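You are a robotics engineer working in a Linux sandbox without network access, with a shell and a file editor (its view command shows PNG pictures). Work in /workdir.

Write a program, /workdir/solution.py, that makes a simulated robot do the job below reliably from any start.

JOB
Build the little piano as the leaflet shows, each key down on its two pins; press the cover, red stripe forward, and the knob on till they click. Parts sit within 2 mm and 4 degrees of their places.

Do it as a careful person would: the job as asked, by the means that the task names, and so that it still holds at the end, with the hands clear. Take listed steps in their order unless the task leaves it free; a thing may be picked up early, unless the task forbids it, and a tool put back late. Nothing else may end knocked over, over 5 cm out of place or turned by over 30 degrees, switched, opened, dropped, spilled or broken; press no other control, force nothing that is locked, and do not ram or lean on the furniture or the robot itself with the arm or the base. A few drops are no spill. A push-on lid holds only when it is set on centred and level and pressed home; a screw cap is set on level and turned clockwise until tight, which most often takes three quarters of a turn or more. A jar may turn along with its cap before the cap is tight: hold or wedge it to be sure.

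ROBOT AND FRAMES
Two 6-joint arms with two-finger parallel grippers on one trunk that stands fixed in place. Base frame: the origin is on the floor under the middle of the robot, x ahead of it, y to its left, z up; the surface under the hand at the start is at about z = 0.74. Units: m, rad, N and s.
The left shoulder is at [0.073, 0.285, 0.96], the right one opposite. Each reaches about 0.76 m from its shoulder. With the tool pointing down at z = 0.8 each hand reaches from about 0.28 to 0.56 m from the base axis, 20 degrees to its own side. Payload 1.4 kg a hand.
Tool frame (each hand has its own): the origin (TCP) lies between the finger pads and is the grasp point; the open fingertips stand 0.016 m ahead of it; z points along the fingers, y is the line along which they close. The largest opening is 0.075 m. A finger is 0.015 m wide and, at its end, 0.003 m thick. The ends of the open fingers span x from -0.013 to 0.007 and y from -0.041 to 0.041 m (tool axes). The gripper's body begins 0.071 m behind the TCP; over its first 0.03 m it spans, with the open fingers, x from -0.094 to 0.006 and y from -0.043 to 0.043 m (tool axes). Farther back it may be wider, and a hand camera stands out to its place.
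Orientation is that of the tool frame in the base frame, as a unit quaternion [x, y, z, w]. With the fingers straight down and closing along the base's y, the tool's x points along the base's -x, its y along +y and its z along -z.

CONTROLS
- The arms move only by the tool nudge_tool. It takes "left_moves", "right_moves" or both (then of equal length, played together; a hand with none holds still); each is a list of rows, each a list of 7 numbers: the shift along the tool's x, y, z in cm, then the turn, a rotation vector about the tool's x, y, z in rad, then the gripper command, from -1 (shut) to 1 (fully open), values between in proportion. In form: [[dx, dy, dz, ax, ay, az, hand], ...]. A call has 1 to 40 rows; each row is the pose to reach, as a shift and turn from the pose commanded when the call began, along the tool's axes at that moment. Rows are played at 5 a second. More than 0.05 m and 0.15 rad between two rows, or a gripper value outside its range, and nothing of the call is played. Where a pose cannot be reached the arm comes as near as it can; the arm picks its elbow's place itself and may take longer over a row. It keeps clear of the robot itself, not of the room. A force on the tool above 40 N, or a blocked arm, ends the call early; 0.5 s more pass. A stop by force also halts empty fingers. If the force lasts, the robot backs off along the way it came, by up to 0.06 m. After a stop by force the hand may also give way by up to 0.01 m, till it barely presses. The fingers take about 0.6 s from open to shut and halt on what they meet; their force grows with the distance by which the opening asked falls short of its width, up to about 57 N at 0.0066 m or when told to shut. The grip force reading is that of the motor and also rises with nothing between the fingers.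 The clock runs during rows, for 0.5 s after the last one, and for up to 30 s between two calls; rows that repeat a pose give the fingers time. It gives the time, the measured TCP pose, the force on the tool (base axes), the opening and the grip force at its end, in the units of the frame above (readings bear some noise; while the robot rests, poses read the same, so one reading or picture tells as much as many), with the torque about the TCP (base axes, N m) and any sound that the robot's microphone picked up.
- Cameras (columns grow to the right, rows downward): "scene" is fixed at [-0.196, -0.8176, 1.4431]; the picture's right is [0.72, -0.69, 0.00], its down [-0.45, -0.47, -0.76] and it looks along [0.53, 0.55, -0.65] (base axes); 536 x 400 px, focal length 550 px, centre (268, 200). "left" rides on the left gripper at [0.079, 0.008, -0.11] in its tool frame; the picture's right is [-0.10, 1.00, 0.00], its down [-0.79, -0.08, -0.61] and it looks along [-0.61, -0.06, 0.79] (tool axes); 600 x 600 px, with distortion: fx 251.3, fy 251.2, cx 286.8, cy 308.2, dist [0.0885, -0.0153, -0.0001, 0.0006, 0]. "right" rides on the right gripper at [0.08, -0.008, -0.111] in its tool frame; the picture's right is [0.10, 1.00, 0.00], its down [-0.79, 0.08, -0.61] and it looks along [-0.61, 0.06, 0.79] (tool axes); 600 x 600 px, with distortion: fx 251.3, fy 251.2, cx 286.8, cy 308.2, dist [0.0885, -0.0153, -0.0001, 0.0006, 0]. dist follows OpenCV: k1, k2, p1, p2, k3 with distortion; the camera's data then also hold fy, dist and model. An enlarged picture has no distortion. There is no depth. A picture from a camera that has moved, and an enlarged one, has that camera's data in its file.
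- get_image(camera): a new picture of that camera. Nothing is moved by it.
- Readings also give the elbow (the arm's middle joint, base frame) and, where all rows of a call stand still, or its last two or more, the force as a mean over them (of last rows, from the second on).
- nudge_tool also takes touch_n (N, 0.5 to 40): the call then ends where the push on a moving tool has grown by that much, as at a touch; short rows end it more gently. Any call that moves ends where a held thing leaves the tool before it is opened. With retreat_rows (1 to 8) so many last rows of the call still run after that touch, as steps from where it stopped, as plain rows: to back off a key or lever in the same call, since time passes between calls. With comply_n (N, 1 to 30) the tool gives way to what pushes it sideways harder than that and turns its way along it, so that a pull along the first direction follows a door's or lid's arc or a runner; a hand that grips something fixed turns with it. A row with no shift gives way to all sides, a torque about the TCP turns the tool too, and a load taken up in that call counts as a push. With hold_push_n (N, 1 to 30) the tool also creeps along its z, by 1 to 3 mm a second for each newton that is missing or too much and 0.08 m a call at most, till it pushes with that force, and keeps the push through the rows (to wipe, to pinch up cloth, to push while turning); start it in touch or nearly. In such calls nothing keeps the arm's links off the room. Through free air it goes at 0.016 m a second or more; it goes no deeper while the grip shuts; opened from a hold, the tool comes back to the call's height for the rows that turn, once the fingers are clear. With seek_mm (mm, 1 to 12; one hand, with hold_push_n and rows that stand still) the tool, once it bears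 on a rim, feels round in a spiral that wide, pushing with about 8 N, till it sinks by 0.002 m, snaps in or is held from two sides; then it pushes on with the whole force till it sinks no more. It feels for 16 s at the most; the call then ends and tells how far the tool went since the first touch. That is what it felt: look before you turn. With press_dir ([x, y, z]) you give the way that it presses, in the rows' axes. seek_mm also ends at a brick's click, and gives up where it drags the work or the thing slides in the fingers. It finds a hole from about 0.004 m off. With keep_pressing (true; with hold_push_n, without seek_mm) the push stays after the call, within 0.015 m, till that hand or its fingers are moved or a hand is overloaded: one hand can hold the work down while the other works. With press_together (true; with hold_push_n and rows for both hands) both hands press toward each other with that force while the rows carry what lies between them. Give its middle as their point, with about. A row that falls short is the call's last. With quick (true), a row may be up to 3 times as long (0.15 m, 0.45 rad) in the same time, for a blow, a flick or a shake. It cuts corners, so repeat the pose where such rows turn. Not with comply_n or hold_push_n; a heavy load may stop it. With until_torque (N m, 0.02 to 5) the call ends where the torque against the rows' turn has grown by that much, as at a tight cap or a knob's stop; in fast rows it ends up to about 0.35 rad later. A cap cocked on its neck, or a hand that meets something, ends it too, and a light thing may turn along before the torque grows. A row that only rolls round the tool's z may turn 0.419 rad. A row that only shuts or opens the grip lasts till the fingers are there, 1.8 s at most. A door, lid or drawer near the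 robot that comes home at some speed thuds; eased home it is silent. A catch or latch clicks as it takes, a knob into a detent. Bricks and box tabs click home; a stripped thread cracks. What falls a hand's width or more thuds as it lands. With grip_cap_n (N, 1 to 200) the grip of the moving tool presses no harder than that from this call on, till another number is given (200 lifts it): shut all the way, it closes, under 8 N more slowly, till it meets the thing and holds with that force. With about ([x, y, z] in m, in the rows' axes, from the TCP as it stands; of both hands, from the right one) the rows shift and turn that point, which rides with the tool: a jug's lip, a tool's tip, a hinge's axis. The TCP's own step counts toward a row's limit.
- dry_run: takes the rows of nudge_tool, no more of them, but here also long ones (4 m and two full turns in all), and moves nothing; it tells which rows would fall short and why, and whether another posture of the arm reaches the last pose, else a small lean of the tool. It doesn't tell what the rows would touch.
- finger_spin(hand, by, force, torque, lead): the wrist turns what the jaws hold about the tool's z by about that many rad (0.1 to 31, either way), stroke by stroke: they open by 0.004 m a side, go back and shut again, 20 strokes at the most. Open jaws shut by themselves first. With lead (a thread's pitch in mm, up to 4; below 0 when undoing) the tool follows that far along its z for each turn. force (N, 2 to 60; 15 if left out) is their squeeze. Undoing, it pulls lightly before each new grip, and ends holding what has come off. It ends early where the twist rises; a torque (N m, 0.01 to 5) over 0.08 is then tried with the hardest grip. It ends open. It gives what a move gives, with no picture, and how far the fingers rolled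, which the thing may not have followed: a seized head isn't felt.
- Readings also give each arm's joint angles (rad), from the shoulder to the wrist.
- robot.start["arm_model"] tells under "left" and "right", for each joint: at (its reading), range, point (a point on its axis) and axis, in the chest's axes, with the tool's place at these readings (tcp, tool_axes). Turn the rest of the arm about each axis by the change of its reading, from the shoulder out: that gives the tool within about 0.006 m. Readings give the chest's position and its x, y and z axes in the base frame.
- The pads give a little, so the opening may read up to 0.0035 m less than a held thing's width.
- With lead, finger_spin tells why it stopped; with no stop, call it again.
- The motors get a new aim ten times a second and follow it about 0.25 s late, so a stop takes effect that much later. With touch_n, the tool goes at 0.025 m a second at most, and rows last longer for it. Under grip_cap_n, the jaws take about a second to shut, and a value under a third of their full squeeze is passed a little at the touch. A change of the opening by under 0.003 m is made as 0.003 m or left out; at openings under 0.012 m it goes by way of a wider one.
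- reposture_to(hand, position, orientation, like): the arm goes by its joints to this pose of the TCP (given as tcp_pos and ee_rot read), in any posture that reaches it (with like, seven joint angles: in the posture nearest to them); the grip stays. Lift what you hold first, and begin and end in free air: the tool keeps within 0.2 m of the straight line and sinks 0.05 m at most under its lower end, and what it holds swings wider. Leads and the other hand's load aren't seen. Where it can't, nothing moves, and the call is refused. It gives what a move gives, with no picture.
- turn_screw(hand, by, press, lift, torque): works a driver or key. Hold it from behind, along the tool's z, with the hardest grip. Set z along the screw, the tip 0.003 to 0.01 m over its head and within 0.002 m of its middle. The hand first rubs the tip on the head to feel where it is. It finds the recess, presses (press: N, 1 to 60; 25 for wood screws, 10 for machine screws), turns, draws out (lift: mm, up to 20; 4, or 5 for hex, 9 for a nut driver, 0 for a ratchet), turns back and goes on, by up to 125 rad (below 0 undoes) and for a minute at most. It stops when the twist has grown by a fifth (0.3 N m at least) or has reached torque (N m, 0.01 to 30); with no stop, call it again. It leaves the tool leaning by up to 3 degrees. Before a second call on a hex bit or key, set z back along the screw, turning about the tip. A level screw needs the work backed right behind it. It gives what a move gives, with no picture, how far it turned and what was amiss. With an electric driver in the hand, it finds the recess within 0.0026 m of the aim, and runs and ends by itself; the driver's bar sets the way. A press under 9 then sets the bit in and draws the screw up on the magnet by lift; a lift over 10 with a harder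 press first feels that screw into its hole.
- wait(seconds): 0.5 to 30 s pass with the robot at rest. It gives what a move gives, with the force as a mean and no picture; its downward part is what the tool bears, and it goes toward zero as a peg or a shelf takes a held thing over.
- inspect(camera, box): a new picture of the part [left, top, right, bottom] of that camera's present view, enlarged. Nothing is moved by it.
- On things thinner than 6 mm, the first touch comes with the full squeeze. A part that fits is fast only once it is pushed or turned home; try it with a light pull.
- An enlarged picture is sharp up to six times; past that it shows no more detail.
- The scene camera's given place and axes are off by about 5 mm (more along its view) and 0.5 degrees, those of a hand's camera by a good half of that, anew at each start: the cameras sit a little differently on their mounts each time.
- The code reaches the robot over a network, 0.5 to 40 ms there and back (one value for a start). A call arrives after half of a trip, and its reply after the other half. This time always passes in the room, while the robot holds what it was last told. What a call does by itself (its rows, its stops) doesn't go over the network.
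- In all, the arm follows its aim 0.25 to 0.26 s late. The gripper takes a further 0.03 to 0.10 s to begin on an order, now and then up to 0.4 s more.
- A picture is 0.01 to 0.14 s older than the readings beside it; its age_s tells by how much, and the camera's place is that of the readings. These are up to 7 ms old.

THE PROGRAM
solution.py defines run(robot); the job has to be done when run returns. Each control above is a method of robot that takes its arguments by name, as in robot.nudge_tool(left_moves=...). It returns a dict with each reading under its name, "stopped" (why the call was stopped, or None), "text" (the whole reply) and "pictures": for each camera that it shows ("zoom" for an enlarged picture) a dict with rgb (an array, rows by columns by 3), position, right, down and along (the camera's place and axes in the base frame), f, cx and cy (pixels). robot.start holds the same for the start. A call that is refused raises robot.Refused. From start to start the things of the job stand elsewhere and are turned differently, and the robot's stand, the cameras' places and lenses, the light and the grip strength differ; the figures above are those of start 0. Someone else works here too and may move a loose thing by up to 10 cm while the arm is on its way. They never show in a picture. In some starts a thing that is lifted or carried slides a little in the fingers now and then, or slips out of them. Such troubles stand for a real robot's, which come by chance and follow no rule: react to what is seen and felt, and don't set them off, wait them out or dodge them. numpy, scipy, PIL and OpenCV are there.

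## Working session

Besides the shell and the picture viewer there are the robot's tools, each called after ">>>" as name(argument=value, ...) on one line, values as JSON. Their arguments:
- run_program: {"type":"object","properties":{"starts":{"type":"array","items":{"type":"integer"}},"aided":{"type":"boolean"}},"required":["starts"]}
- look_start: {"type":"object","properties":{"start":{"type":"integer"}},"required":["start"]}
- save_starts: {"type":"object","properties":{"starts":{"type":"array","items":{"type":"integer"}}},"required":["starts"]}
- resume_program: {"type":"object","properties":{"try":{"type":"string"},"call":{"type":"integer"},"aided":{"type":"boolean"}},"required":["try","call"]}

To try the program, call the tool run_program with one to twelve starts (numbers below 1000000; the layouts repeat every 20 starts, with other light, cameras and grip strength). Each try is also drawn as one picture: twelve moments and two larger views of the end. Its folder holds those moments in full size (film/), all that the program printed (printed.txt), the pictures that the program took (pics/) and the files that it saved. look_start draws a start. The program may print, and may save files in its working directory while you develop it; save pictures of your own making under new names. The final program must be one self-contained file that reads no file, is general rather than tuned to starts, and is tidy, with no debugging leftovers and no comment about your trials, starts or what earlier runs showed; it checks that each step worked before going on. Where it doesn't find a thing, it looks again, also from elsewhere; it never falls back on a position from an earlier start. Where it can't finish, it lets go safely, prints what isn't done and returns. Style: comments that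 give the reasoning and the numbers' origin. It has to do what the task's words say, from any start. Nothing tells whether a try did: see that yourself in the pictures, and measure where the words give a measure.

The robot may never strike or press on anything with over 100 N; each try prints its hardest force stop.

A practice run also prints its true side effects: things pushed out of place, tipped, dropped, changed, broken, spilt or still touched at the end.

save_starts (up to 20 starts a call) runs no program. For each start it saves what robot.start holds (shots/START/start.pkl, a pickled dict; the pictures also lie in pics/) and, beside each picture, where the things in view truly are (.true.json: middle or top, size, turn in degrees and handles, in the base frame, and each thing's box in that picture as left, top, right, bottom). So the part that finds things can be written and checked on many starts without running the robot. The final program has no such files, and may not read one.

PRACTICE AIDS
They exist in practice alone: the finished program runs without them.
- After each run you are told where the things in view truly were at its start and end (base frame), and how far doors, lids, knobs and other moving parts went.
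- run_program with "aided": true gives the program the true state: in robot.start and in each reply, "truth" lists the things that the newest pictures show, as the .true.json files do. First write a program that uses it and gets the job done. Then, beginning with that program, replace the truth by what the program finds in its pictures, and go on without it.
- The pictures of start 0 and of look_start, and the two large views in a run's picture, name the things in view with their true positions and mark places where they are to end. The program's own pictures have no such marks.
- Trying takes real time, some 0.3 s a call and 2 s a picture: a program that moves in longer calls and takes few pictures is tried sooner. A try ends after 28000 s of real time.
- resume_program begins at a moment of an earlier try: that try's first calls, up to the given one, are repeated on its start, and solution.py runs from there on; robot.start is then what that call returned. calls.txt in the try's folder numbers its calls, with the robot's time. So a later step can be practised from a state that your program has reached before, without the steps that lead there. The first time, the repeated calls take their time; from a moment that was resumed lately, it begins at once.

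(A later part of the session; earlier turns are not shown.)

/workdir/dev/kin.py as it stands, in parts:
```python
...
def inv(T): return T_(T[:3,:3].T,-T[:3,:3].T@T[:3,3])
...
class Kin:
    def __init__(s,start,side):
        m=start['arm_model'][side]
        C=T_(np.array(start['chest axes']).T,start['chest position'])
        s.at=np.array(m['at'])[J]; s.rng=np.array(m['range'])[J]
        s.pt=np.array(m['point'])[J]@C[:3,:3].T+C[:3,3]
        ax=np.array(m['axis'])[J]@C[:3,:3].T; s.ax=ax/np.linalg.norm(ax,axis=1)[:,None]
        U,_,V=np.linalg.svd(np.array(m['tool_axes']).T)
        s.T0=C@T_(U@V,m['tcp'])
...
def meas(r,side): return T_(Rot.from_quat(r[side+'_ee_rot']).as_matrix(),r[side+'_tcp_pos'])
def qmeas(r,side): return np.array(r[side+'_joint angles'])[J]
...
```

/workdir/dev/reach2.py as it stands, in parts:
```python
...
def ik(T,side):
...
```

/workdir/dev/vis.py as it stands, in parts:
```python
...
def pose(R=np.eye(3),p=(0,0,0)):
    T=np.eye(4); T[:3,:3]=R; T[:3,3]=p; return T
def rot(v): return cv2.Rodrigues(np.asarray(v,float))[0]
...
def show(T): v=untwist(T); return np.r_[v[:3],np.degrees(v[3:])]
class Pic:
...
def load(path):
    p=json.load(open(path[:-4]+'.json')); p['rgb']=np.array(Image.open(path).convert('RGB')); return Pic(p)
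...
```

```bash
cd /workdir/dev; cat > t2.py <<'EOF'
import pickle,numpy as np
from reach2 import *
import kin
np.set_printoptions(precision=1,suppress=True,linewidth=200)
start,log=pickle.load(open('../runs/011_start9/log.pkl','rb'))
q0=log[0]['qc']
M=pose(rot(np.radians([-30.58,-27.75,81.07])),(80.05,-7.8,-111.5))
A=[];B=[];C=[]
for l in log[1:]:
    r=l['r']; T=kin.meas(r,'right'); T[:3,3]*=1000
    A.append((ik(T,-1)[0]-q0)*1e3); B.append((kin.qmeas(r,'right')-q0)*1e3)
    Tc=Pic(l['ps'][0]).T@inv(M); C.append(show(inv(T)@Tc))
A=np.array(A);B=np.array(B);C=np.array(C)
print(A[:30].T); print(B[:30].T)
np.set_printoptions(precision=2); print(C.mean(0),C.std(0)); print((A-B).mean(0),(A-B).std(0))
print(repr(log[0]['ps'][0]['position'].tolist()),log[0]['ps'][0]['right'].tolist())
EOF
python3 t2.py
```

```text
[[ -3.6  -3.6  -3.6  -3.4  -2.8  -2.7  -2.7  -1.9  -1.   -1.2   1.4   3.4   6.7  10.   11.2  14.4  17.   17.1  19.9  21.8  22.1  26.7  27.2  27.5  32.6  31.8  32.8  33.2  32.7  31.1]
 [-18.6 -18.5 -18.8 -16.7 -17.7 -18.1 -15.9 -16.1 -13.2 -12.8 -10.6  -9.6  -9.1  -4.2  -4.9   0.6   3.7   4.1   3.8  10.2  15.2  12.9  14.   13.6  14.7  19.9  24.4  23.8  25.3  24.8]
 [ -8.6  -8.4  -7.4  -9.3  -7.1  -5.3  -6.2  -5.5  -6.    1.7   3.7   4.6   5.5   8.7  13.3  15.   14.3  15.1  16.6  19.2  16.4  23.   28.5  30.5  30.1  32.1  33.6  34.5  32.4  33.2]
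 [ 12.1  11.7  11.1  13.6  12.5  11.    9.8   8.7  11.4  10.4  10.2   9.4  10.2  10.    7.3  10.   12.8  16.   15.5  17.7  22.8  20.8  21.   25.2  26.9  29.7  33.7  31.8  33.9  32.5]
 [-11.6 -11.6 -11.6 -11.1 -11.1 -11.1 -11.1  -8.3  -4.4  -4.5  -2.3  -0.7   2.6   6.9   8.5   8.8  12.4  11.8  16.1  17.9  17.7  20.7  23.2  23.8  26.8  26.9  27.   28.1  27.   25.4]
 [ -8.9  -8.9  -9.   -8.7  -8.2  -8.1  -8.1  -3.3  -2.5  -2.6  -2.   -0.    3.2   6.6   7.8  11.1  13.8  13.9  14.7  16.8  17.1  21.9  22.6  30.9  34.2  35.5  34.6  35.   34.5  34.9]]
[[ -4.3  -4.3  -4.3  -4.3  -2.3  -2.3  -2.3  -2.3  -2.3  -0.3   1.7   2.7   6.7   9.7   9.7  15.7  16.7  16.7  18.7  20.7  22.7  25.7  27.7  27.7  32.7  32.7  32.7  32.7  32.7  30.7]
 [-17.3 -17.3 -17.3 -17.3 -15.3 -15.3 -15.3 -15.3 -12.3 -12.3 -10.3  -8.3  -8.3  -3.3  -3.3   1.7   3.7   3.7   3.7  12.7  14.7  14.7  14.7  15.7  15.7  21.7  26.7  26.7  26.7  26.7]
 [-10.7 -10.7 -10.7  -9.7  -9.7  -9.7  -7.7  -5.7  -5.7   1.3   3.3   3.3   4.3   8.3  10.3  13.3  13.3  15.3  15.3  17.3  17.3  20.3  29.3  29.3  29.3  31.3  31.3  31.3  31.3  31.3]
 [ 14.4  14.4  14.4  14.4  14.4  14.4  10.4  10.4  10.4   9.4  10.4   9.4  10.4  10.4  10.4  12.4  12.4  14.4  14.4  19.4  21.4  21.4  21.4  26.4  26.4  29.4  35.4  33.4  33.4  33.4]
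 [-10.8 -10.8 -10.8 -10.8 -10.8 -10.8 -10.8  -8.8  -4.8  -3.8  -1.8   0.2   2.2   7.2   7.2  10.2  12.2  12.2  16.2  17.2  17.2  21.2  22.2  24.2  26.2  28.2  28.2  28.2  26.2  26.2]
 [ -8.8  -8.8  -8.8  -8.8  -8.8  -7.8  -7.8  -3.8  -3.8  -3.8  -1.8   1.2   3.2   6.2   8.2  12.2  13.2  13.2  15.2  17.2  17.2  20.2  24.2  29.2  33.2  34.2  34.2  34.2  34.2  34.2]]
[-1.38 -0.02  0.57 -0.    0.   -0.04] [0.15 0.15 0.17 0.05 0.05 0.05]
[ 0.25 -0.96  1.41 -0.83  0.04  0.1 ] [0.74 1.04 1.35 1.38 0.74 1.05]
[0.2725, -0.0857, 0.9555] [-0.1058, 0.9943, 0.013]
```

```bash
mkdir -p /workdir/src; cd /workdir/src; cat > a_geom.py <<'EOF'
import math

import cv2
import numpy as np
from scipy.optimize import least_squares
from scipy.spatial import ConvexHull
from scipy.spatial.transform import Rotation

# ----------------------------------------------------------------------------------------
# Poses: 4 x 4 matrices, millimetres and radians
# ----------------------------------------------------------------------------------------

DEG = math.pi / 180


def pose(rotation=np.eye(3), position=(0, 0, 0)):
    T = np.eye(4)
    T[:3, :3], T[:3, 3] = rotation, position
    return T


def shift(x=0., y=0., z=0.):
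    return pose(position=(x, y, z))


def turn(x=0., y=0., z=0.):
    return pose(cv2.Rodrigues(np.array([x, y, z], float))[0])


def twist(v):
    """The pose for a shift v[:3] and a rotation vector v[3:]."""
    return shift(*v[:3]) @ turn(*v[3:])


def untwist(T):
    return np.r_[T[:3, 3], Rotation.from_matrix(T[:3, :3]).as_rotvec()]


def inv(T):
    return pose(T[:3, :3].T, -T[:3, :3].T @ T[:3, 3])


def apply(T, points):
    return np.asarray(points, float) @ T[:3, :3].T + T[:3, 3]


def unit(v):
    v = np.asarray(v, float)
    return v / np.maximum(np.linalg.norm(v, axis=-1, keepdims=True), 1e-12)


def flat(x, y, z, yaw):
    return shift(x, y, z) @ turn(z=yaw)


def yaw_of(T):
    return math.atan2(T[1, 0] - T[0, 1], T[0, 0] + T[1, 1])


def tilt_of(T):
    return math.acos(min(1., max(-1., T[2, 2])))


def wrap(angle):
    return (angle + math.pi) % (2 * math.pi) - math.pi


def blend(A, B, t):
    return A @ twist(t * untwist(inv(A) @ B))


EOF
cat > b_pic.py <<'EOF'
# ----------------------------------------------------------------------------------------
# Pictures
# ----------------------------------------------------------------------------------------

class Picture:
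    """One picture with its lens. Points are given in the camera's frame."""

    def __init__(self, data):
        self.rgb = np.ascontiguousarray(data["rgb"][..., :3]).astype(np.float32)
        self.size = np.array(self.rgb.shape[1::-1])
        self.focal = np.array([data["f"], data.get("fy", data["f"])])
        self.centre = np.array([data["cx"], data["cy"]]) - 0.5    # pixels count from their middles
        self.dist = data.get("dist")

    def pixels(self, points):
        depth = np.maximum(points[..., 2], 1e-3)
        x, y = np.clip(points[..., 0] / depth, -2, 2), np.clip(points[..., 1] / depth, -2, 2)
        if self.dist is not None:
            k1, k2, p1, p2, k3 = self.dist
            r2 = np.minimum(x * x + y * y, 4)
            k = 1 + r2 * (k1 + r2 * (k2 + r2 * k3))
            x, y = (x * k + 2 * p1 * x * y + p2 * (r2 + 2 * x * x),
                    y * k + p1 * (r2 + 2 * y * y) + 2 * p2 * x * y)
        return np.stack([x, y], -1) * self.focal + self.centre

    def inside(self, pixels, margin):
        return ((pixels > margin) & (pixels < self.size - 1 - margin)).all(-1)

    def colours(self, pixels):
        pixels = pixels.astype(np.float32)
        return cv2.remap(self.rgb, pixels[..., 0], pixels[..., 1], cv2.INTER_LINEAR,
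                         borderMode=cv2.BORDER_REPLICATE)


EOF
cat > e_arm.py <<'EOF'
# ----------------------------------------------------------------------------------------
# The arms
# ----------------------------------------------------------------------------------------

# Link lengths and joint ranges as robot.start["arm_model"] gives them. Both arms are counted
# alike here: joint 1 is the bearing of the arm's plane, joint 6 is 0 with the camera inward.
SHOULDER_OUT, UPPER_ARM, FOREARM, ELBOW_OUT, WRIST = 20., 264., 245., 60.1, 74.
HAND = (43.8, 0., 166.3)
LOW = np.array([-2.5, -1.53, 0.04, -1.53, -1.53, -2.05])
HIGH = np.array([2.5, 2.05, 3.05, 1.53, 1.53, 2.05])
FORE = math.hypot(FOREARM, ELBOW_OUT)
# The hand cameras' design places in the tool frame.
MOUNT = {"left": twist([80.05, 7.8, -111.5, -28.45 * DEG, -31.38 * DEG, 91.75 * DEG]),
         "right": twist([80.05, -7.8, -111.5, -30.58 * DEG, -27.75 * DEG, 81.07 * DEG])}
FULL_OPENING = 75.
# How far each joint's command can move before the joint follows (rad), from its lag in slow moves.
DEAD_BAND = np.array([8, 24, 12, 12, 11, 11]) * 1e-3
ROCK_SIGNS = np.array([1, -1, 1, -1, 1, 1])     # with these signs the joints' swings cancel best


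class Arm:
    def __init__(self, robot, side):
        self.robot, self.side = robot, side
        start, model = robot.start, robot.start["arm_model"][side]
        chest = 1000 * np.array(start["chest position"])
        self.base = chest + 1000 * np.array([*model["point"][0][:2], model["point"][1][2]])
        self.offsets = np.zeros(6)          # true joint angles less the motors' readings
        self.mount = MOUNT[side].copy()
        self.grip = 1.
        self.note(start)
        self.command = self.read.copy()

    # -- kinematics

    def forward(self, q):
        return (shift(*self.base) @ turn(z=q[0]) @ shift(SHOULDER_OUT) @ turn(y=q[1])
                @ shift(z=UPPER_ARM) @ turn(y=q[2]) @ shift(-ELBOW_OUT, 0, FOREARM) @ turn(y=q[3])
                @ shift(z=WRIST) @ turn(x=-q[4]) @ turn(z=q[5]) @ shift(*HAND))

    def solve(self, T):
        """Joint angles (elbow up) for a tool pose, and the shoulder's distance from joint 4."""
        x, z = T[:3, 0], T[:3, 2]
        wrist = T[:3, 3] - HAND[0] * x - HAND[2] * z - self.base
        q1 = math.atan2(wrist[1], wrist[0])
        c, s = math.cos(q1), math.sin(q1)
        lean = math.atan2(c * z[0] + s * z[1], z[2]) % (2 * math.pi)
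        out = math.hypot(wrist[0], wrist[1]) - WRIST * math.sin(lean) - SHOULDER_OUT
        up = wrist[2] - WRIST * math.cos(lean)
        span = math.hypot(out, up)
        L = min(max(span, 20.), UPPER_ARM + FORE - 1e-3)
        q2 = math.atan2(out, up) - math.acos((UPPER_ARM ** 2 + L * L - FORE ** 2) / (2 * UPPER_ARM * L))
        q3 = (math.acos((L * L - UPPER_ARM ** 2 - FORE ** 2) / (2 * UPPER_ARM * FORE))
              + math.atan2(ELBOW_OUT, FOREARM))
        q5 = math.asin(min(1., max(-1., c * z[1] - s * z[0])))
        u = (c * math.cos(lean), s * math.cos(lean), -math.sin(lean))
        y = T[:3, 1]
        q6 = math.atan2(-(y[0] * u[0] + y[1] * u[1] + y[2] * u[2]), x[0] * u[0] + x[1] * u[1] + x[2] * u[2])
        return np.array([q1, q2, q3, lean - q2 - q3, q5, q6]), span

    def joints(self, T):
        """The motor angles that truly bring the tool to T."""
        return self.solve(T)[0] - self.offsets

    def margin(self, T):
        """How much room the arm has to spare at T: 1 is plenty, below 0 is out of reach."""
        q, span = self.solve(T)
        q = q - self.offsets
        return min((510 - span) / 45, (min((q - LOW).min(), (HIGH - q).min()) - 0.06) / 0.2)

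    # -- readings

    def note(self, reply):
        side = self.side
        self.read = pose(Rotation.from_quat(reply[side + "_ee_rot"]).as_matrix(),
                         1000 * np.array(reply[side + "_tcp_pos"]))
        self.q = self.solve(self.read)[0]
        self.width = 1000 * reply[side + "_grip_width"]
        self.reply = reply
        return reply

    @property
    def tool(self):
        return self.forward(self.q + self.offsets)

    @property
    def camera(self):
        return self.tool @ self.mount

    @property
    def aim(self):
        """Where the tool is told to be."""
        return self.forward(self.solve(self.command)[0] + self.offsets)

    def picture(self):
        return Picture(self.note(self.robot.get_image(camera=self.side))["pictures"][self.side])

    def enlarged(self, box):
        reply = self.note(self.robot.inspect(camera=self.side, box=[int(v) for v in box]))
        return Picture(reply["pictures"]["zoom"])

    # -- moves

    def play(self, path, **options):
        """Runs through a list of motor angles, 40 rows a call."""
        for i in range(0, len(path), 40):
            poses = [self.forward(q) for q in path[i:i + 40]]
            rows = [[*map(float, untwist(inv(self.command) @ T) * [.1, .1, .1, 1, 1, 1]), self.grip]
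                    for T in poses]
            reply = self.note(self.robot.nudge_tool(**{self.side + "_moves": rows}, **options))
            self.command = poses[-1]
            if reply["stopped"]:
                self.command = self.read.copy()
                break
        return reply

    def move(self, T, step=40., rest=1, **options):
        """Goes to T by the joints, but never below the straight line; step is a row's length."""
        q0, q1 = self.solve(self.command)[0], self.joints(T)
        A, B = self.forward(q0), self.forward(q1)
        rows = max(1, math.ceil(np.linalg.norm(B[:3, 3] - A[:3, 3]) / step))
        while True:
            poses = [A]
            for t in np.arange(1, rows + 1) / rows:
                P = self.forward(q0 + t * (q1 - q0))
                P[2, 3] = max(P[2, 3], A[2, 3] + t * (B[2, 3] - A[2, 3]))
                poses.append(P)
            steps = np.array([untwist(inv(P) @ Q) for P, Q in zip(poses, poses[1:])])
            excess = max(np.linalg.norm(steps[:, :3], axis=1).max() / 45,
                         np.linalg.norm(steps[:, 3:], axis=1).max() / 0.135)
            if excess <= 1:
                return self.play([self.solve(P)[0] for P in poses[1:]] + [q1] * rest, **options)
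            rows = math.ceil(rows * excess)

    def settle(self, q=None, ramp=0, joints=(1, 1, 1, 1, 1, 1)):
        """Brings the joints to q despite their friction.

        Each command rocks about its aim by a little more than the joint's dead band, then by
        less and less, which leaves the joint in the band's middle. With ramp, the aim first
        travels to q over that many swings, so that the tool follows it closely all the way.
        """
        q0 = self.solve(self.command)[0]
        q = q0 if q is None else q
        swing = ROCK_SIGNS * np.array(joints)
        path = []
        for i in range(ramp):
            path += [q0 + (q - q0) * (i + 1) / ramp + (-1) ** i * swing * (DEAD_BAND + 0.003)] * 2
        for i, t in enumerate(np.linspace(0, 1, 8), ramp):
            path += [q + (-1) ** i * swing * ((1.15 - 0.5 * t) * DEAD_BAND + 0.004 * (1 - t))] * 2
        return self.play(path + [q])

    def jaws(self, opening, **options):
        self.grip = float(np.clip(2 * opening / FULL_OPENING - 1, -1, 1))
        return self.play([self.solve(self.command)[0]] * 3, **options)


def downward(x, y, z, heading=0., pitch=0.):
    """A tool pose with the fingers down and the camera behind them, seen along heading.

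    Pitch leans the fingers away from the camera's side.
    """
    return flat(x, y, z, heading) @ turn(y=math.pi) @ turn(y=-pitch)


EOF
cat > /workdir/build.sh <<'EOF'
#!/bin/bash
cd /workdir; cat src/*.py > dev/piano.py
EOF
chmod +x /workdir/build.sh; /workdir/build.sh; cd /workdir/dev; python3 -c "
from piano import *
import pickle
class R: start=pickle.load(open('../shots/0/start.pkl','rb'))
for side in ('left','right'):
    a=Arm(R,side); print(a.q,R.start[side+'_joint angles'],untwist(inv(a.forward(a.q))@a.read).round(5))
T=downward(400,-100,850,0.5,0.3)@turn(x=0.2); q,s=a.solve(T); print(q,s,untwist(inv(a.forward(q))@T).round(5),T.round(2))
"
cat > /workdir/solution.py <<'EOF'
import sys; sys.path.insert(0,'/workdir/dev')
import pickle
from piano import *
def run(robot):
    arms={s:Arm(robot,s) for s in ('left','right')}; log=[]; lag={s:[] for s in arms}
    tr={}
    def upd(r):
        for t in r.get('truth',[]): tr[(t['name'],round(t['centre'][0],2),round(t['centre'][1],2))]=t
    upd(robot.start)
    def snap(a,tag,boxes=()):
        r=a.note(robot.get_image(camera=a.side)); upd(r)
        ps=[r['pictures'][a.side]]+[robot.inspect(camera=a.side,box=b)['pictures']['zoom'] for b in boxes]
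        log.append(dict(tag=tag,side=a.side,q=a.q.copy(),width=a.width,ps=ps,truth=r['truth']))
    def go(a,T):
        q0=a.q.copy(); r=a.move(T,rest=2); q1=a.solve(a.command)[0]
        if r['stopped']: print('stopped',r['stopped'])
        lag[a.side].append(np.where(np.abs(q1-q0)>0.08,(q1-a.q)*np.sign(q1-q0),np.nan))
    park={'left':downward(270,430,1000),'right':downward(270,-430,1000)}
    for s in arms: go(arms[s],park[s])
    for s,sg in (('left',1),('right',-1)):
        a=arms[s]
        for x,y,z in ((330,300,960),(450,300,960),(450,180,960),(330,180,960),(340,0,960),(430,0,940)):
            go(a,downward(x,sg*y,z)); snap(a,'survey')
        bed=[t for t in tr.values() if t['name']=='key bed'][0]; c=1000*np.array(bed['centre'])
        for w in (75,40,12,0):
            if w==75: go(a,downward(330,sg*100,900,0,-0.5))
            a.jaws(w); snap(a,'fingers',[[190,230,390,430]])
        a.jaws(75)
        go(a,park[s])
        print(s,(np.nanmedian(lag[s],0)*1e3).round(1))
    pickle.dump((dict(robot.start),log,list(tr.values())),open('log.pkl','wb'))
EOF
```

```text
[-0.8405031   0.42716643  1.34990641  1.35335886  0.00338018 -0.82848438] [0.841, 0.428, 0.0, 1.347, 1.354, 1.576, 0.829] [ 0.  0. -0. -0.  0. -0.]
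[0.41055482 0.06239594 1.56273563 1.51248818 0.00917684 0.40657305] [0.41, 0.063, 0.0, 1.562, 1.513, 1.56, 0.405] [ 0. -0.  0. -0. -0.  0.]
[ 0.61688082  0.47601115  1.76327954  0.62699361 -0.23319679  0.11475754] 373.80960013781845 [0. 0. 0. 0. 0. 0.] [[-8.4e-01 -4.2e-01  3.5e-01  4.0e+02]
 [-4.6e-01  8.9e-01 -4.0e-02 -1.0e+02]
 [-3.0e-01 -1.9e-01 -9.4e-01  8.5e+02]
 [ 0.0e+00  0.0e+00  0.0e+00  1.0e+00]]
```

>>> run_program(starts=[23,46,67,90,116,137], aided=true)

```text
start 23: the program crashed; ended at 7 s after 4 calls; force stops 0; side effects: none; picture: runs/013_start23/film.png
truly, at the start (base frame, m): key bed middle [0.472, 0.038, 0.765], turned -14.0 degrees; c note key middle [0.367, 0.34, 0.752], turned -4.0 degrees; sharp key middle [0.46, -0.149, 0.758], turned -85.0 degrees; d note key middle [0.574, 0.328, 0.752], turned -2.0 degrees; sharp key middle [0.462, -0.195, 0.758], turned -88.0 degrees; e note key middle [0.315, 0.343, 0.752], turned -2.0 degrees; f note key middle [0.47, 0.334, 0.752], turned -1.0 degrees; sharp key middle [0.465, -0.224, 0.758], turned 95.0 degrees; g note key middle [0.418, 0.337, 0.752], turned -3.0 degrees; sharp key middle [0.467, -0.287, 0.758], turned -89.0 degrees; a note key middle [0.454, 0.467, 0.752], turned 87.0 degrees; sharp key middle [0.469, -0.333, 0.758], turned -86.0 degrees; b note key middle [0.316, -0.229, 0.752], turned -178.0 degrees; top c note key middle [0.364, -0.272, 0.752], turned 180.0 degrees; key cover middle [0.577, -0.235, 0.754], turned -87.0 degrees; volume knob middle [0.582, 0.441, 0.753], turned -39.0 degrees
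truly, at the end (base frame, m): key bed middle [0.472, 0.038, 0.765], turned -14.0 degrees; c note key middle [0.367, 0.34, 0.752], turned -4.0 degrees; sharp key middle [0.46, -0.149, 0.758], turned -85.0 degrees; d note key middle [0.574, 0.328, 0.752], turned -2.0 degrees; sharp key middle [0.462, -0.195, 0.758], turned -88.0 degrees; e note key middle [0.315, 0.343, 0.752], turned -2.0 degrees; f note key middle [0.47, 0.334, 0.752], turned -1.0 degrees; sharp key middle [0.465, -0.224, 0.758], turned 95.0 degrees; g note key middle [0.418, 0.337, 0.752], turned -3.0 degrees; sharp key middle [0.467, -0.287, 0.758], turned -89.0 degrees; a note key middle [0.454, 0.467, 0.752], turned 87.0 degrees; sharp key middle [0.469, -0.333, 0.758], turned -86.0 degrees; b note key middle [0.316, -0.229, 0.752], turned -178.0 degrees; top c note key middle [0.364, -0.272, 0.752], turned 180.0 degrees; key cover middle [0.577, -0.235, 0.754], turned -87.0 degrees; volume knob middle [0.582, 0.441, 0.753], turned -39.0 degrees
Traceback (most recent call last):
  File "solution.py", line 23, in run
    go(a,downward(x,sg*y,z)); snap(a,'survey')
                              ~~~~^^^^^^^^^^^^
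  File "solution.py", line 11, in snap
    r=a.note(robot.get_image(camera=a.side)); upd(r)
  File "/workdir/dev/piano.py", line 179, in note
    self.read = pose(Rotation.from_quat(reply[side + "_ee_rot"]).as_matrix(),
                                        ~~~~~^^^^^^^^^^^^^^^^^^
KeyError: 'left_ee_rot'

start 46: the program crashed; ended at 7 s after 4 calls; force stops 0; side effects: none; picture: runs/013_start46/film.png
truly, at the start (base frame, m): key bed middle [0.335, 0.064, 0.765], turned -84.0 degrees; c note key middle [0.274, 0.35, 0.752], turned -4.0 degrees; sharp key middle [0.385, -0.138, 0.758], turned 73.0 degrees; d note key middle [0.482, 0.34, 0.752], turned -2.0 degrees; sharp key middle [0.363, -0.194, 0.758], turned -91.0 degrees; e note key middle [0.222, 0.352, 0.752], turned -2.0 degrees; f note key middle [0.394, 0.428, 0.753], turned -3.0 degrees; sharp key middle [0.382, -0.245, 0.758], turned -91.0 degrees; g note key middle [0.326, 0.347, 0.752], turned -3.0 degrees; sharp key middle [0.363, -0.286, 0.758], turned -92.0 degrees; a note key middle [0.43, 0.343, 0.752], turned -4.0 degrees; sharp key middle [0.363, -0.332, 0.758], turned -89.0 degrees; b note key middle [0.215, -0.22, 0.752], turned 179.0 degrees; top c note key middle [0.271, -0.272, 0.752], turned 180.0 degrees; key cover middle [0.475, -0.24, 0.754], turned -90.0 degrees; volume knob middle [0.474, 0.451, 0.753], turned 73.0 degrees
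truly, at the end (base frame, m): key bed middle [0.335, 0.064, 0.765], turned -84.0 degrees; c note key middle [0.274, 0.35, 0.752], turned -4.0 degrees; sharp key middle [0.385, -0.138, 0.758], turned 73.0 degrees; d note key middle [0.482, 0.34, 0.752], turned -2.0 degrees; sharp key middle [0.363, -0.194, 0.758], turned -91.0 degrees; e note key middle [0.222, 0.352, 0.752], turned -2.0 degrees; f note key middle [0.394, 0.428, 0.753], turned -3.0 degrees; sharp key middle [0.382, -0.245, 0.758], turned -91.0 degrees; g note key middle [0.326, 0.347, 0.752], turned -3.0 degrees; sharp key middle [0.363, -0.286, 0.758], turned -92.0 degrees; a note key middle [0.43, 0.343, 0.752], turned -4.0 degrees; sharp key middle [0.363, -0.332, 0.758], turned -89.0 degrees; b note key middle [0.215, -0.22, 0.752], turned 179.0 degrees; top c note key middle [0.271, -0.272, 0.752], turned 180.0 degrees; key cover middle [0.475, -0.24, 0.754], turned -90.0 degrees; volume knob middle [0.474, 0.451, 0.753], turned 73.0 degrees
Traceback (most recent call last):
  File "solution.py", line 23, in run
    go(a,downward(x,sg*y,z)); snap(a,'survey')
                              ~~~~^^^^^^^^^^^^
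  File "solution.py", line 11, in snap
    r=a.note(robot.get_image(camera=a.side)); upd(r)
  File "/workdir/dev/piano.py", line 179, in note
    self.read = pose(Rotation.from_quat(reply[side + "_ee_rot"]).as_matrix(),
                                        ~~~~~^^^^^^^^^^^^^^^^^^
KeyError: 'left_ee_rot'

start 67: the program crashed; ended at 7 s after 4 calls; force stops 0; side effects: none; picture: runs/013_start67/film.png
truly, at the start (base frame, m): key bed middle [0.475, 0.01, 0.765], turned -97.0 degrees; c note key middle [0.367, 0.283, 0.752], turned -1.0 degrees; sharp key middle [0.461, -0.21, 0.758], turned -87.0 degrees; d note key middle [0.58, 0.353, 0.752], turned -173.0 degrees; sharp key middle [0.462, -0.256, 0.758], turned -90.0 degrees; e note key middle [0.315, 0.283, 0.752], turned 1.0 degrees; f note key middle [0.471, 0.283, 0.752], turned 2.0 degrees; sharp key middle [0.463, -0.302, 0.758], turned -89.0 degrees; g note key middle [0.419, 0.283, 0.752], turned 0.0 degrees; sharp key middle [0.464, -0.348, 0.758], turned -91.0 degrees; a note key middle [0.523, 0.283, 0.752], turned -1.0 degrees; sharp key middle [0.465, -0.394, 0.758], turned -88.0 degrees; b note key middle [0.311, -0.261, 0.752], turned 8.0 degrees; top c note key middle [0.367, -0.284, 0.752], turned -178.0 degrees; key cover middle [0.575, -0.3, 0.754], turned -89.0 degrees; volume knob middle [0.445, 0.408, 0.753], turned -90.0 degrees
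truly, at the end (base frame, m): key bed middle [0.475, 0.01, 0.765], turned -97.0 degrees; c note key middle [0.367, 0.283, 0.752], turned -1.0 degrees; sharp key middle [0.461, -0.21, 0.758], turned -87.0 degrees; d note key middle [0.58, 0.353, 0.752], turned -173.0 degrees; sharp key middle [0.462, -0.256, 0.758], turned -90.0 degrees; e note key middle [0.315, 0.283, 0.752], turned 1.0 degrees; f note key middle [0.471, 0.283, 0.752], turned 2.0 degrees; sharp key middle [0.463, -0.302, 0.758], turned -89.0 degrees; g note key middle [0.419, 0.283, 0.752], turned 0.0 degrees; sharp key middle [0.464, -0.348, 0.758], turned -91.0 degrees; a note key middle [0.523, 0.283, 0.752], turned -1.0 degrees; sharp key middle [0.465, -0.394, 0.758], turned -88.0 degrees; b note key middle [0.311, -0.261, 0.752], turned 8.0 degrees; top c note key middle [0.367, -0.284, 0.752], turned -178.0 degrees; key cover middle [0.575, -0.3, 0.754], turned -89.0 degrees; volume knob middle [0.445, 0.408, 0.753], turned -90.0 degrees
Traceback (most recent call last):
  File "solution.py", line 23, in run
    go(a,downward(x,sg*y,z)); snap(a,'survey')
                              ~~~~^^^^^^^^^^^^
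  File "solution.py", line 11, in snap
    r=a.note(robot.get_image(camera=a.side)); upd(r)
  File "/workdir/dev/piano.py", line 179, in note
    self.read = pose(Rotation.from_quat(reply[side + "_ee_rot"]).as_matrix(),
                                        ~~~~~^^^^^^^^^^^^^^^^^^
KeyError: 'left_ee_rot'

start 90: the program crashed; ended at 6 s after 4 calls; force stops 0; side effects: none; picture: runs/013_start90/film.png
truly, at the start (base frame, m): key bed middle [0.467, -0.033, 0.765], turned 1.0 degrees; c note key middle [0.37, 0.238, 0.752], turned -1.0 degrees; sharp key middle [0.474, -0.256, 0.758], turned -89.0 degrees; d note key middle [0.578, 0.238, 0.752], turned 1.0 degrees; sharp key middle [0.472, -0.302, 0.758], turned -92.0 degrees; e note key middle [0.318, 0.238, 0.752], turned 1.0 degrees; f note key middle [0.474, 0.238, 0.752], turned 2.0 degrees; sharp key middle [0.471, -0.348, 0.758], turned -91.0 degrees; g note key middle [0.422, 0.238, 0.752], turned 0.0 degrees; sharp key middle [0.468, -0.409, 0.758], turned 88.0 degrees; a note key middle [0.526, 0.238, 0.752], turned -1.0 degrees; sharp key middle [0.469, -0.44, 0.758], turned -90.0 degrees; b note key middle [0.324, -0.324, 0.752], turned 178.0 degrees; top c note key middle [0.376, -0.325, 0.752], turned 180.0 degrees; key cover middle [0.584, -0.35, 0.754], turned -91.0 degrees; volume knob middle [0.527, 0.367, 0.753], turned 24.0 degrees
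truly, at the end (base frame, m): key bed middle [0.467, -0.033, 0.765], turned 1.0 degrees; c note key middle [0.37, 0.238, 0.752], turned -1.0 degrees; sharp key middle [0.474, -0.256, 0.758], turned -89.0 degrees; d note key middle [0.578, 0.238, 0.752], turned 1.0 degrees; sharp key middle [0.472, -0.302, 0.758], turned -92.0 degrees; e note key middle [0.318, 0.238, 0.752], turned 1.0 degrees; f note key middle [0.474, 0.238, 0.752], turned 2.0 degrees; sharp key middle [0.471, -0.348, 0.758], turned -91.0 degrees; g note key middle [0.422, 0.238, 0.752], turned 0.0 degrees; sharp key middle [0.468, -0.409, 0.758], turned 88.0 degrees; a note key middle [0.526, 0.238, 0.752], turned -1.0 degrees; sharp key middle [0.469, -0.44, 0.758], turned -90.0 degrees; b note key middle [0.324, -0.324, 0.752], turned 178.0 degrees; top c note key middle [0.376, -0.325, 0.752], turned 180.0 degrees; key cover middle [0.584, -0.35, 0.754], turned -91.0 degrees; volume knob middle [0.527, 0.367, 0.753], turned 24.0 degrees
Traceback (most recent call last):
  File "solution.py", line 23, in run
    go(a,downward(x,sg*y,z)); snap(a,'survey')
                              ~~~~^^^^^^^^^^^^
  File "solution.py", line 11, in snap
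    r=a.note(robot.get_image(camera=a.side)); upd(r)
  File "/workdir/dev/piano.py", line 179, in note
    self.read = pose(Rotation.from_quat(reply[side + "_ee_rot"]).as_matrix(),
                                        ~~~~~^^^^^^^^^^^^^^^^^^
KeyError: 'left_ee_rot'

start 116: the program crashed; ended at 5 s after 4 calls; force stops 0; side effects: none; picture: runs/013_start116/film.png
truly, at the start (base frame, m): key bed middle [0.439, -0.144, 0.765], turned 178.0 degrees; c note key middle [0.37, 0.138, 0.752], turned -1.0 degrees; sharp key middle [0.46, -0.344, 0.758], turned -86.0 degrees; d note key middle [0.578, 0.138, 0.752], turned 1.0 degrees; sharp key middle [0.462, -0.39, 0.758], turned -89.0 degrees; e note key middle [0.318, 0.138, 0.752], turned 1.0 degrees; f note key middle [0.474, 0.138, 0.752], turned 2.0 degrees; sharp key middle [0.463, -0.436, 0.758], turned -88.0 degrees; g note key middle [0.422, 0.138, 0.752], turned 0.0 degrees; sharp key middle [0.465, -0.482, 0.758], turned -90.0 degrees; a note key middle [0.526, 0.138, 0.752], turned -1.0 degrees; sharp key middle [0.359, -0.527, 0.758], turned -81.0 degrees; b note key middle [0.315, -0.421, 0.752], turned -179.0 degrees; top c note key middle [0.367, -0.419, 0.752], turned -177.0 degrees; key cover middle [0.576, -0.432, 0.754], turned -88.0 degrees; volume knob middle [0.529, 0.27, 0.753], turned 59.0 degrees
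truly, at the end (base frame, m): key bed middle [0.439, -0.144, 0.765], turned 178.0 degrees; c note key middle [0.37, 0.138, 0.752], turned -1.0 degrees; sharp key middle [0.46, -0.344, 0.758], turned -86.0 degrees; d note key middle [0.578, 0.138, 0.752], turned 1.0 degrees; sharp key middle [0.462, -0.39, 0.758], turned -89.0 degrees; e note key middle [0.318, 0.138, 0.752], turned 1.0 degrees; f note key middle [0.474, 0.138, 0.752], turned 2.0 degrees; sharp key middle [0.463, -0.436, 0.758], turned -88.0 degrees; g note key middle [0.422, 0.138, 0.752], turned 0.0 degrees; sharp key middle [0.465, -0.482, 0.758], turned -90.0 degrees; a note key middle [0.526, 0.138, 0.752], turned -1.0 degrees; sharp key middle [0.359, -0.527, 0.758], turned -81.0 degrees; b note key middle [0.315, -0.421, 0.752], turned -179.0 degrees; top c note key middle [0.367, -0.419, 0.752], turned -177.0 degrees; key cover middle [0.576, -0.432, 0.754], turned -88.0 degrees; volume knob middle [0.529, 0.27, 0.753], turned 59.0 degrees
Traceback (most recent call last):
  File "solution.py", line 23, in run
    go(a,downward(x,sg*y,z)); snap(a,'survey')
                              ~~~~^^^^^^^^^^^^
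  File "solution.py", line 11, in snap
    r=a.note(robot.get_image(camera=a.side)); upd(r)
  File "/workdir/dev/piano.py", line 179, in note
    self.read = pose(Rotation.from_quat(reply[side + "_ee_rot"]).as_matrix(),
                                        ~~~~~^^^^^^^^^^^^^^^^^^
KeyError: 'left_ee_rot'

start 137: the program crashed; ended at 4 s after 4 calls; force stops 0; side effects: none; picture: runs/013_start137/film.png
truly, at the start (base frame, m): key bed middle [0.362, -0.031, 0.765], turned 84.0 degrees; c note key middle [0.363, 0.244, 0.752], turned -4.0 degrees; sharp key middle [0.463, -0.248, 0.758], turned -88.0 degrees; d note key middle [0.571, 0.232, 0.752], turned -2.0 degrees; sharp key middle [0.463, -0.294, 0.758], turned -91.0 degrees; e note key middle [0.311, 0.247, 0.752], turned -2.0 degrees; f note key middle [0.467, 0.238, 0.752], turned -1.0 degrees; sharp key middle [0.463, -0.34, 0.758], turned -90.0 degrees; g note key middle [0.417, 0.23, 0.752], turned 170.0 degrees; sharp key middle [0.463, -0.386, 0.758], turned -92.0 degrees; a note key middle [0.519, 0.235, 0.752], turned -4.0 degrees; sharp key middle [0.463, -0.432, 0.758], turned -89.0 degrees; b note key middle [0.315, -0.32, 0.752], turned 179.0 degrees; top c note key middle [0.367, -0.32, 0.752], turned -179.0 degrees; key cover middle [0.575, -0.34, 0.754], turned -90.0 degrees; volume knob middle [0.448, 0.364, 0.753], turned -93.0 degrees
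truly, at the end (base frame, m): key bed middle [0.362, -0.031, 0.765], turned 84.0 degrees; c note key middle [0.363, 0.244, 0.752], turned -4.0 degrees; sharp key middle [0.463, -0.248, 0.758], turned -88.0 degrees; d note key middle [0.571, 0.232, 0.752], turned -2.0 degrees; sharp key middle [0.463, -0.294, 0.758], turned -91.0 degrees; e note key middle [0.311, 0.247, 0.752], turned -2.0 degrees; f note key middle [0.467, 0.238, 0.752], turned -1.0 degrees; sharp key middle [0.463, -0.34, 0.758], turned -90.0 degrees; g note key middle [0.417, 0.23, 0.752], turned 170.0 degrees; sharp key middle [0.463, -0.386, 0.758], turned -92.0 degrees; a note key middle [0.519, 0.235, 0.752], turned -4.0 degrees; sharp key middle [0.463, -0.432, 0.758], turned -89.0 degrees; b note key middle [0.315, -0.32, 0.752], turned 179.0 degrees; top c note key middle [0.367, -0.32, 0.752], turned -179.0 degrees; key cover middle [0.575, -0.34, 0.754], turned -90.0 degrees; volume knob middle [0.448, 0.364, 0.753], turned -93.0 degrees
Traceback (most recent call last):
  File "solution.py", line 23, in run
    go(a,downward(x,sg*y,z)); snap(a,'survey')
                              ~~~~^^^^^^^^^^^^
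  File "solution.py", line 11, in snap
    r=a.note(robot.get_image(camera=a.side)); upd(r)
  File "/workdir/dev/piano.py", line 179, in note
    self.read = pose(Rotation.from_quat(reply[side + "_ee_rot"]).as_matrix(),
                                        ~~~~~^^^^^^^^^^^^^^^^^^
KeyError: 'left_ee_rot'
```

```bash
cd /workdir; python3 - <<'EOF'
import re
p='src/e_arm.py'; s=open(p).read()
s=s.replace('Picture(self.note(self.robot.get_image(camera=self.side))["pictures"][self.side])','Picture(self.robot.get_image(camera=self.side)["pictures"][self.side])')
s=s.replace('reply = self.note(self.robot.inspect(camera=self.side, box=[int(v) for v in box]))','reply = self.robot.inspect(camera=self.side, box=[int(v) for v in box])')
open(p,'w').write(s)
s=open('solution.py').read().replace("r=a.note(robot.get_image(camera=a.side))","r=robot.get_image(camera=a.side)").replace("truth=r['truth']","truth=r.get('truth')")
open('solution.py','w').write(s)
EOF
./build.sh; rm -rf runs/013*
```

```text
(no output)
```

>>> run_program(starts=[23], aided=true)

```text
start 23: the program ran to its end; ended at 47 s after 56 calls; force stops 0; side effects: none; picture: runs/014_start23/film.png
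truly, at the start (base frame, m): key bed middle [0.472, 0.038, 0.765], turned -14.0 degrees; c note key middle [0.367, 0.34, 0.752], turned -4.0 degrees; sharp key middle [0.46, -0.149, 0.758], turned -85.0 degrees; d note key middle [0.574, 0.328, 0.752], turned -2.0 degrees; sharp key middle [0.462, -0.195, 0.758], turned -88.0 degrees; e note key middle [0.315, 0.343, 0.752], turned -2.0 degrees; f note key middle [0.47, 0.334, 0.752], turned -1.0 degrees; sharp key middle [0.465, -0.224, 0.758], turned 95.0 degrees; g note key middle [0.418, 0.337, 0.752], turned -3.0 degrees; sharp key middle [0.467, -0.287, 0.758], turned -89.0 degrees; a note key middle [0.454, 0.467, 0.752], turned 87.0 degrees; sharp key middle [0.469, -0.333, 0.758], turned -86.0 degrees; b note key middle [0.316, -0.229, 0.752], turned -178.0 degrees; top c note key middle [0.364, -0.272, 0.752], turned 180.0 degrees; key cover middle [0.577, -0.235, 0.754], turned -87.0 degrees; volume knob middle [0.582, 0.441, 0.753], turned -39.0 degrees
truly, at the end (base frame, m): key bed middle [0.472, 0.038, 0.765], turned -14.0 degrees; c note key middle [0.367, 0.34, 0.752], turned -4.0 degrees; sharp key middle [0.46, -0.149, 0.758], turned -85.0 degrees; d note key middle [0.574, 0.328, 0.752], turned -2.0 degrees; sharp key middle [0.462, -0.195, 0.758], turned -88.0 degrees; e note key middle [0.315, 0.343, 0.752], turned -2.0 degrees; f note key middle [0.47, 0.334, 0.752], turned -1.0 degrees; sharp key middle [0.465, -0.224, 0.758], turned 95.0 degrees; g note key middle [0.418, 0.337, 0.752], turned -3.0 degrees; sharp key middle [0.467, -0.287, 0.758], turned -89.0 degrees; a note key middle [0.454, 0.467, 0.752], turned 87.0 degrees; sharp key middle [0.469, -0.333, 0.758], turned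 -86.0 degrees; b note key middle [0.316, -0.229, 0.752], turned -178.0 degrees; top c note key middle [0.364, -0.272, 0.752], turned 180.0 degrees; key cover middle [0.577, -0.235, 0.754], turned -87.0 degrees; volume knob middle [0.582, 0.441, 0.753], turned -39.0 degrees
left [  5.6  17.4  24.   17.2 192.6   9.7]
right [  7.   21.3  20.1  12.2 210.1  17. ]
```

```bash
cd /workdir/dev; python3 -c "
from piano import *
import pickle
np.set_printoptions(precision=3,suppress=True,linewidth=200)
start,log,tr=pickle.load(open('../runs/014_start23/log.pkl','rb'))
class R: start=start
for l in log:
    a=Arm(R,l['side']); T=a.forward(l['q']); print(l['tag'],l['width'],l['q'],T[:3,3].round(1),T[:3,2])
print(a.solve(downward(330,-100,900,0,-0.5)))
"; cat ../runs/014_start23/calls.txt | cut -c1-150 | head -30
```

```text
survey 75.0 [ 0.002  0.148  1.708  1.271 -0.002  0.01 ] [330.7 300.8 968.9] [ 0.014 -0.002 -1.   ]
survey 75.0 [ 0.005  0.657  1.029  1.443 -0.004  0.009] [450.9 301.7 959.6] [ 0.012 -0.004 -1.   ]
survey 75.0 [-0.273  0.74   0.878  1.511 -0.007 -0.263] [448.1 178.6 962.6] [ 0.01 -0.01 -1.  ]
survey 75.0 [-0.357  0.256  1.629  1.277 -0.01  -0.357] [328.5 182.  957.6] [-0.022 -0.002 -1.   ]
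survey 75.0 [-0.747  0.684  0.964  1.479 -0.011 -0.739] [337.4   0.6 965.4] [ 0.004 -0.018 -1.   ]
survey 75.0 [-0.723  0.781  0.824  1.515 -0.008 -0.731] [358.8  -4.1 958.4] [ 0.01 -0.02 -1.  ]
fingers 75.0 [-0.696  0.779  0.887  1.527 -0.035 -0.691] [352.5  12.1 947.4] [-0.062  0.006 -0.998]
fingers 40.0 [-0.696  0.778  0.888  1.527 -0.035 -0.691] [352.5  12.2 947.4] [-0.062  0.006 -0.998]
fingers 12.0 [-0.696  0.777  0.89   1.526 -0.035 -0.691] [352.4  12.3 947.3] [-0.062  0.006 -0.998]
fingers 0.0 [-0.696  0.777  0.891  1.526 -0.035 -0.691] [352.3  12.3 947.3] [-0.062  0.006 -0.998]
survey 75.0 [0.011 0.142 1.722 1.26  0.004 0.001] [ 329.9 -296.3  967.1] [ 0.018  0.004 -1.   ]
survey 75.0 [ 0.005  0.641  1.036  1.45   0.004 -0.001] [ 447.7 -297.5  964.4] [ 0.014  0.004 -1.   ]
survey 75.0 [0.274 0.743 0.864 1.519 0.004 0.263] [ 448.7 -178.   964.8] [ 0.014  0.008 -1.   ]
survey 75.0 [0.36  0.267 1.613 1.281 0.007 0.355] [ 331.2 -180.5  958.1] [-0.02 -0.   -1.  ]
survey 75.0 [0.753 0.678 0.988 1.462 0.006 0.743] [335.6   0.3 961.7] [ 0.006  0.014 -1.   ]
survey 75.0 [0.711 0.788 0.818 1.516 0.004 0.721] [363.7   0.3 956.9] [ 0.012  0.016 -1.   ]
fingers 75.0 [0.698 0.783 0.843 1.515 0.013 0.704] [363.1  -6.  953.6] [-0.008  0.01  -1.   ]
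fingers 40.0 [0.698 0.787 0.852 1.525 0.014 0.701] [359.9  -8.9 950.6] [-0.026 -0.004 -1.   ]
fingers 12.0 [0.698 0.786 0.852 1.524 0.012 0.702] [360.1  -8.7 950.7] [-0.024 -0.004 -1.   ]
fingers 0.0 [0.697 0.786 0.853 1.522 0.019 0.696] [359.9  -8.4 950.7] [-0.028  0.002 -1.   ]
(array([0.476, 0.859, 1.116, 1.619, 0.221, 0.425]), 467.63658526906005)
1 2.1 s nudge_tool
2 5.1 s nudge_tool
3 6.8 s nudge_tool
4 6.9 s get_image
5 8.6 s nudge_tool
6 8.7 s get_image
7 10.2 s nudge_tool
8 10.2 s get_image
9 12.0 s nudge_tool
10 12.0 s get_image
11 14.0 s nudge_tool
12 14.0 s get_image
13 14.8 s nudge_tool
14 14.8 s get_image
15 15.5 s nudge_tool
16 16.7 s nudge_tool
17 16.7 s get_image
18 16.8 s inspect
19 18.1 s nudge_tool
20 18.1 s get_image
21 18.2 s inspect
22 19.9 s nudge_tool
23 19.9 s get_image
24 20.0 s inspect
25 21.3 s nudge_tool
26 21.4 s get_image
27 21.4 s inspect
28 23.0 s nudge_tool
29 25.9 s nudge_tool
30 27.7 s nudge_tool
```

```bash
cd /workdir; python3 - <<'EOF'
p='src/e_arm.py'; s=open(p).read()
s=s.replace('''    # -- readings
''','''    def viewpoint(self, point, distance, roll=0., slant=0., least_lean=0.):
        """A pose within reach that has point in the middle of the picture's free half.

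        The tool leans outward as little as it can; roll turns the picture and slant looks from
        one side. None if there is no such pose.
        """
        bearing = math.atan2(point[1] - self.base[1], point[0] - self.base[0])
        sight = self.mount[:3, 3] + distance * unit([-0.1, 0, 1])
        for lean in np.arange(least_lean, 1., 0.07):
            T = (flat(*point, bearing) @ turn(y=math.pi - lean) @ turn(x=slant) @ turn(z=roll)
                 @ shift(*-sight))
            if self.margin(T) > 0.3:
                return T
        return None

    # -- readings
''')
s=s.replace('poses = [self.forward(q) for q in path[i:i + 40]]','poses = [self.forward(np.clip(q, LOW, HIGH)) for q in path[i:i + 40]]')
open(p,'w').write(s)
s=open('solution.py').read()
a=s.index("        for x,y,z in"); b=s.index("        a.jaws(75)")
s=s[:a]+'''        bed=[t for t in tr.values() if t['name']=='key bed'][0]; c=1000*np.array(bed['centre'])
        for dx,dy,d in ((-60,300,310),(110,300,310)):
            go(a,a.viewpoint((c[0]+dx,c[1]+sg*dy,740),d)); snap(a,'survey')
        for d,roll,slant,ll in ((330,0,0,0),(260,0.8,0.25,0),(260,-0.8,-0.25,0),(300,0,0,0.5),(220,-sg*1.2,0,0),(220,sg*1.2,0,0)):
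            T=a.viewpoint((c[0],c[1],755),d,roll,slant,ll)
            if T is None: print('none',d,roll); continue
            go(a,T); snap(a,'bed')
        for w in (75,40,12,0):
            if w==75: go(a,downward(c[0]-150,c[1]+sg*60,900,0,0))
            a.jaws(w); snap(a,'fingers',[[190,230,390,430]])
'''+s[b:]
s=s.replace("downward(270,430,1000)","downward(260,430,980)").replace("downward(270,-430,1000)","downward(260,-430,980)")
open('solution.py','w').write(s)
EOF
./build.sh; rm -rf runs/014*
```

```text
(no output)
```

>>> run_program(starts=[23,116], aided=true)

```text
start 23: the program ran to its end; ended at 79 s after 64 calls; force stops 0; side effects: none; picture: runs/015_start23/film.png
truly, at the start (base frame, m): key bed middle [0.472, 0.038, 0.765], turned -14.0 degrees; c note key middle [0.367, 0.34, 0.752], turned -4.0 degrees; sharp key middle [0.46, -0.149, 0.758], turned -85.0 degrees; d note key middle [0.574, 0.328, 0.752], turned -2.0 degrees; sharp key middle [0.462, -0.195, 0.758], turned -88.0 degrees; e note key middle [0.315, 0.343, 0.752], turned -2.0 degrees; f note key middle [0.47, 0.334, 0.752], turned -1.0 degrees; sharp key middle [0.465, -0.224, 0.758], turned 95.0 degrees; g note key middle [0.418, 0.337, 0.752], turned -3.0 degrees; sharp key middle [0.467, -0.287, 0.758], turned -89.0 degrees; a note key middle [0.454, 0.467, 0.752], turned 87.0 degrees; sharp key middle [0.469, -0.333, 0.758], turned -86.0 degrees; b note key middle [0.316, -0.229, 0.752], turned -178.0 degrees; top c note key middle [0.364, -0.272, 0.752], turned 180.0 degrees; key cover middle [0.577, -0.235, 0.754], turned -87.0 degrees; volume knob middle [0.582, 0.441, 0.753], turned -39.0 degrees
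truly, at the end (base frame, m): key bed middle [0.472, 0.038, 0.765], turned -14.0 degrees; c note key middle [0.367, 0.34, 0.752], turned -4.0 degrees; sharp key middle [0.46, -0.149, 0.758], turned -85.0 degrees; d note key middle [0.574, 0.328, 0.752], turned -2.0 degrees; sharp key middle [0.462, -0.195, 0.758], turned -88.0 degrees; e note key middle [0.315, 0.343, 0.752], turned -2.0 degrees; f note key middle [0.47, 0.334, 0.752], turned -1.0 degrees; sharp key middle [0.465, -0.224, 0.758], turned 95.0 degrees; g note key middle [0.418, 0.337, 0.752], turned -3.0 degrees; sharp key middle [0.467, -0.287, 0.758], turned -89.0 degrees; a note key middle [0.454, 0.467, 0.752], turned 87.0 degrees; sharp key middle [0.469, -0.333, 0.758], turned -86.0 degrees; b note key middle [0.316, -0.229, 0.752], turned -178.0 degrees; top c note key middle [0.364, -0.272, 0.752], turned 180.0 degrees; key cover middle [0.577, -0.235, 0.754], turned -87.0 degrees; volume knob middle [0.582, 0.441, 0.753], turned -39.0 degrees
left [ 4.6 20.  10.5  8.7 10.5 13.5]
right [ 4.4 23.2 12.8  4.8 10.5 13.6]

start 116: the program ran to its end; ended at 77 s after 64 calls; force stops 0; side effects: none; picture: runs/015_start116/film.png
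truly, at the start (base frame, m): key bed middle [0.439, -0.144, 0.765], turned 178.0 degrees; c note key middle [0.37, 0.138, 0.752], turned -1.0 degrees; sharp key middle [0.46, -0.344, 0.758], turned -86.0 degrees; d note key middle [0.578, 0.138, 0.752], turned 1.0 degrees; sharp key middle [0.462, -0.39, 0.758], turned -89.0 degrees; e note key middle [0.318, 0.138, 0.752], turned 1.0 degrees; f note key middle [0.474, 0.138, 0.752], turned 2.0 degrees; sharp key middle [0.463, -0.436, 0.758], turned -88.0 degrees; g note key middle [0.422, 0.138, 0.752], turned 0.0 degrees; sharp key middle [0.465, -0.482, 0.758], turned -90.0 degrees; a note key middle [0.526, 0.138, 0.752], turned -1.0 degrees; sharp key middle [0.359, -0.527, 0.758], turned -81.0 degrees; b note key middle [0.315, -0.421, 0.752], turned -179.0 degrees; top c note key middle [0.367, -0.419, 0.752], turned -177.0 degrees; key cover middle [0.576, -0.432, 0.754], turned -88.0 degrees; volume knob middle [0.529, 0.27, 0.753], turned 59.0 degrees
truly, at the end (base frame, m): key bed middle [0.439, -0.144, 0.765], turned 178.0 degrees; c note key middle [0.37, 0.138, 0.752], turned -1.0 degrees; sharp key middle [0.46, -0.344, 0.758], turned -86.0 degrees; d note key middle [0.578, 0.138, 0.752], turned 1.0 degrees; sharp key middle [0.462, -0.39, 0.758], turned -89.0 degrees; e note key middle [0.318, 0.138, 0.752], turned 1.0 degrees; f note key middle [0.474, 0.138, 0.752], turned 2.0 degrees; sharp key middle [0.463, -0.436, 0.758], turned -88.0 degrees; g note key middle [0.422, 0.138, 0.752], turned 0.0 degrees; sharp key middle [0.465, -0.482, 0.758], turned -90.0 degrees; a note key middle [0.526, 0.138, 0.752], turned -1.0 degrees; sharp key middle [0.359, -0.527, 0.758], turned -81.0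 degrees; b note key middle [0.315, -0.421, 0.752], turned -179.0 degrees; top c note key middle [0.367, -0.419, 0.752], turned -177.0 degrees; key cover middle [0.576, -0.432, 0.754], turned -88.0 degrees; volume knob middle [0.529, 0.27, 0.753], turned 59.0 degrees
left [ 4.4 23.5 13.9 14.7 11.9 13.9]
right [ 3.5 18.5 14.4  8.1 15.6 14.7]
```

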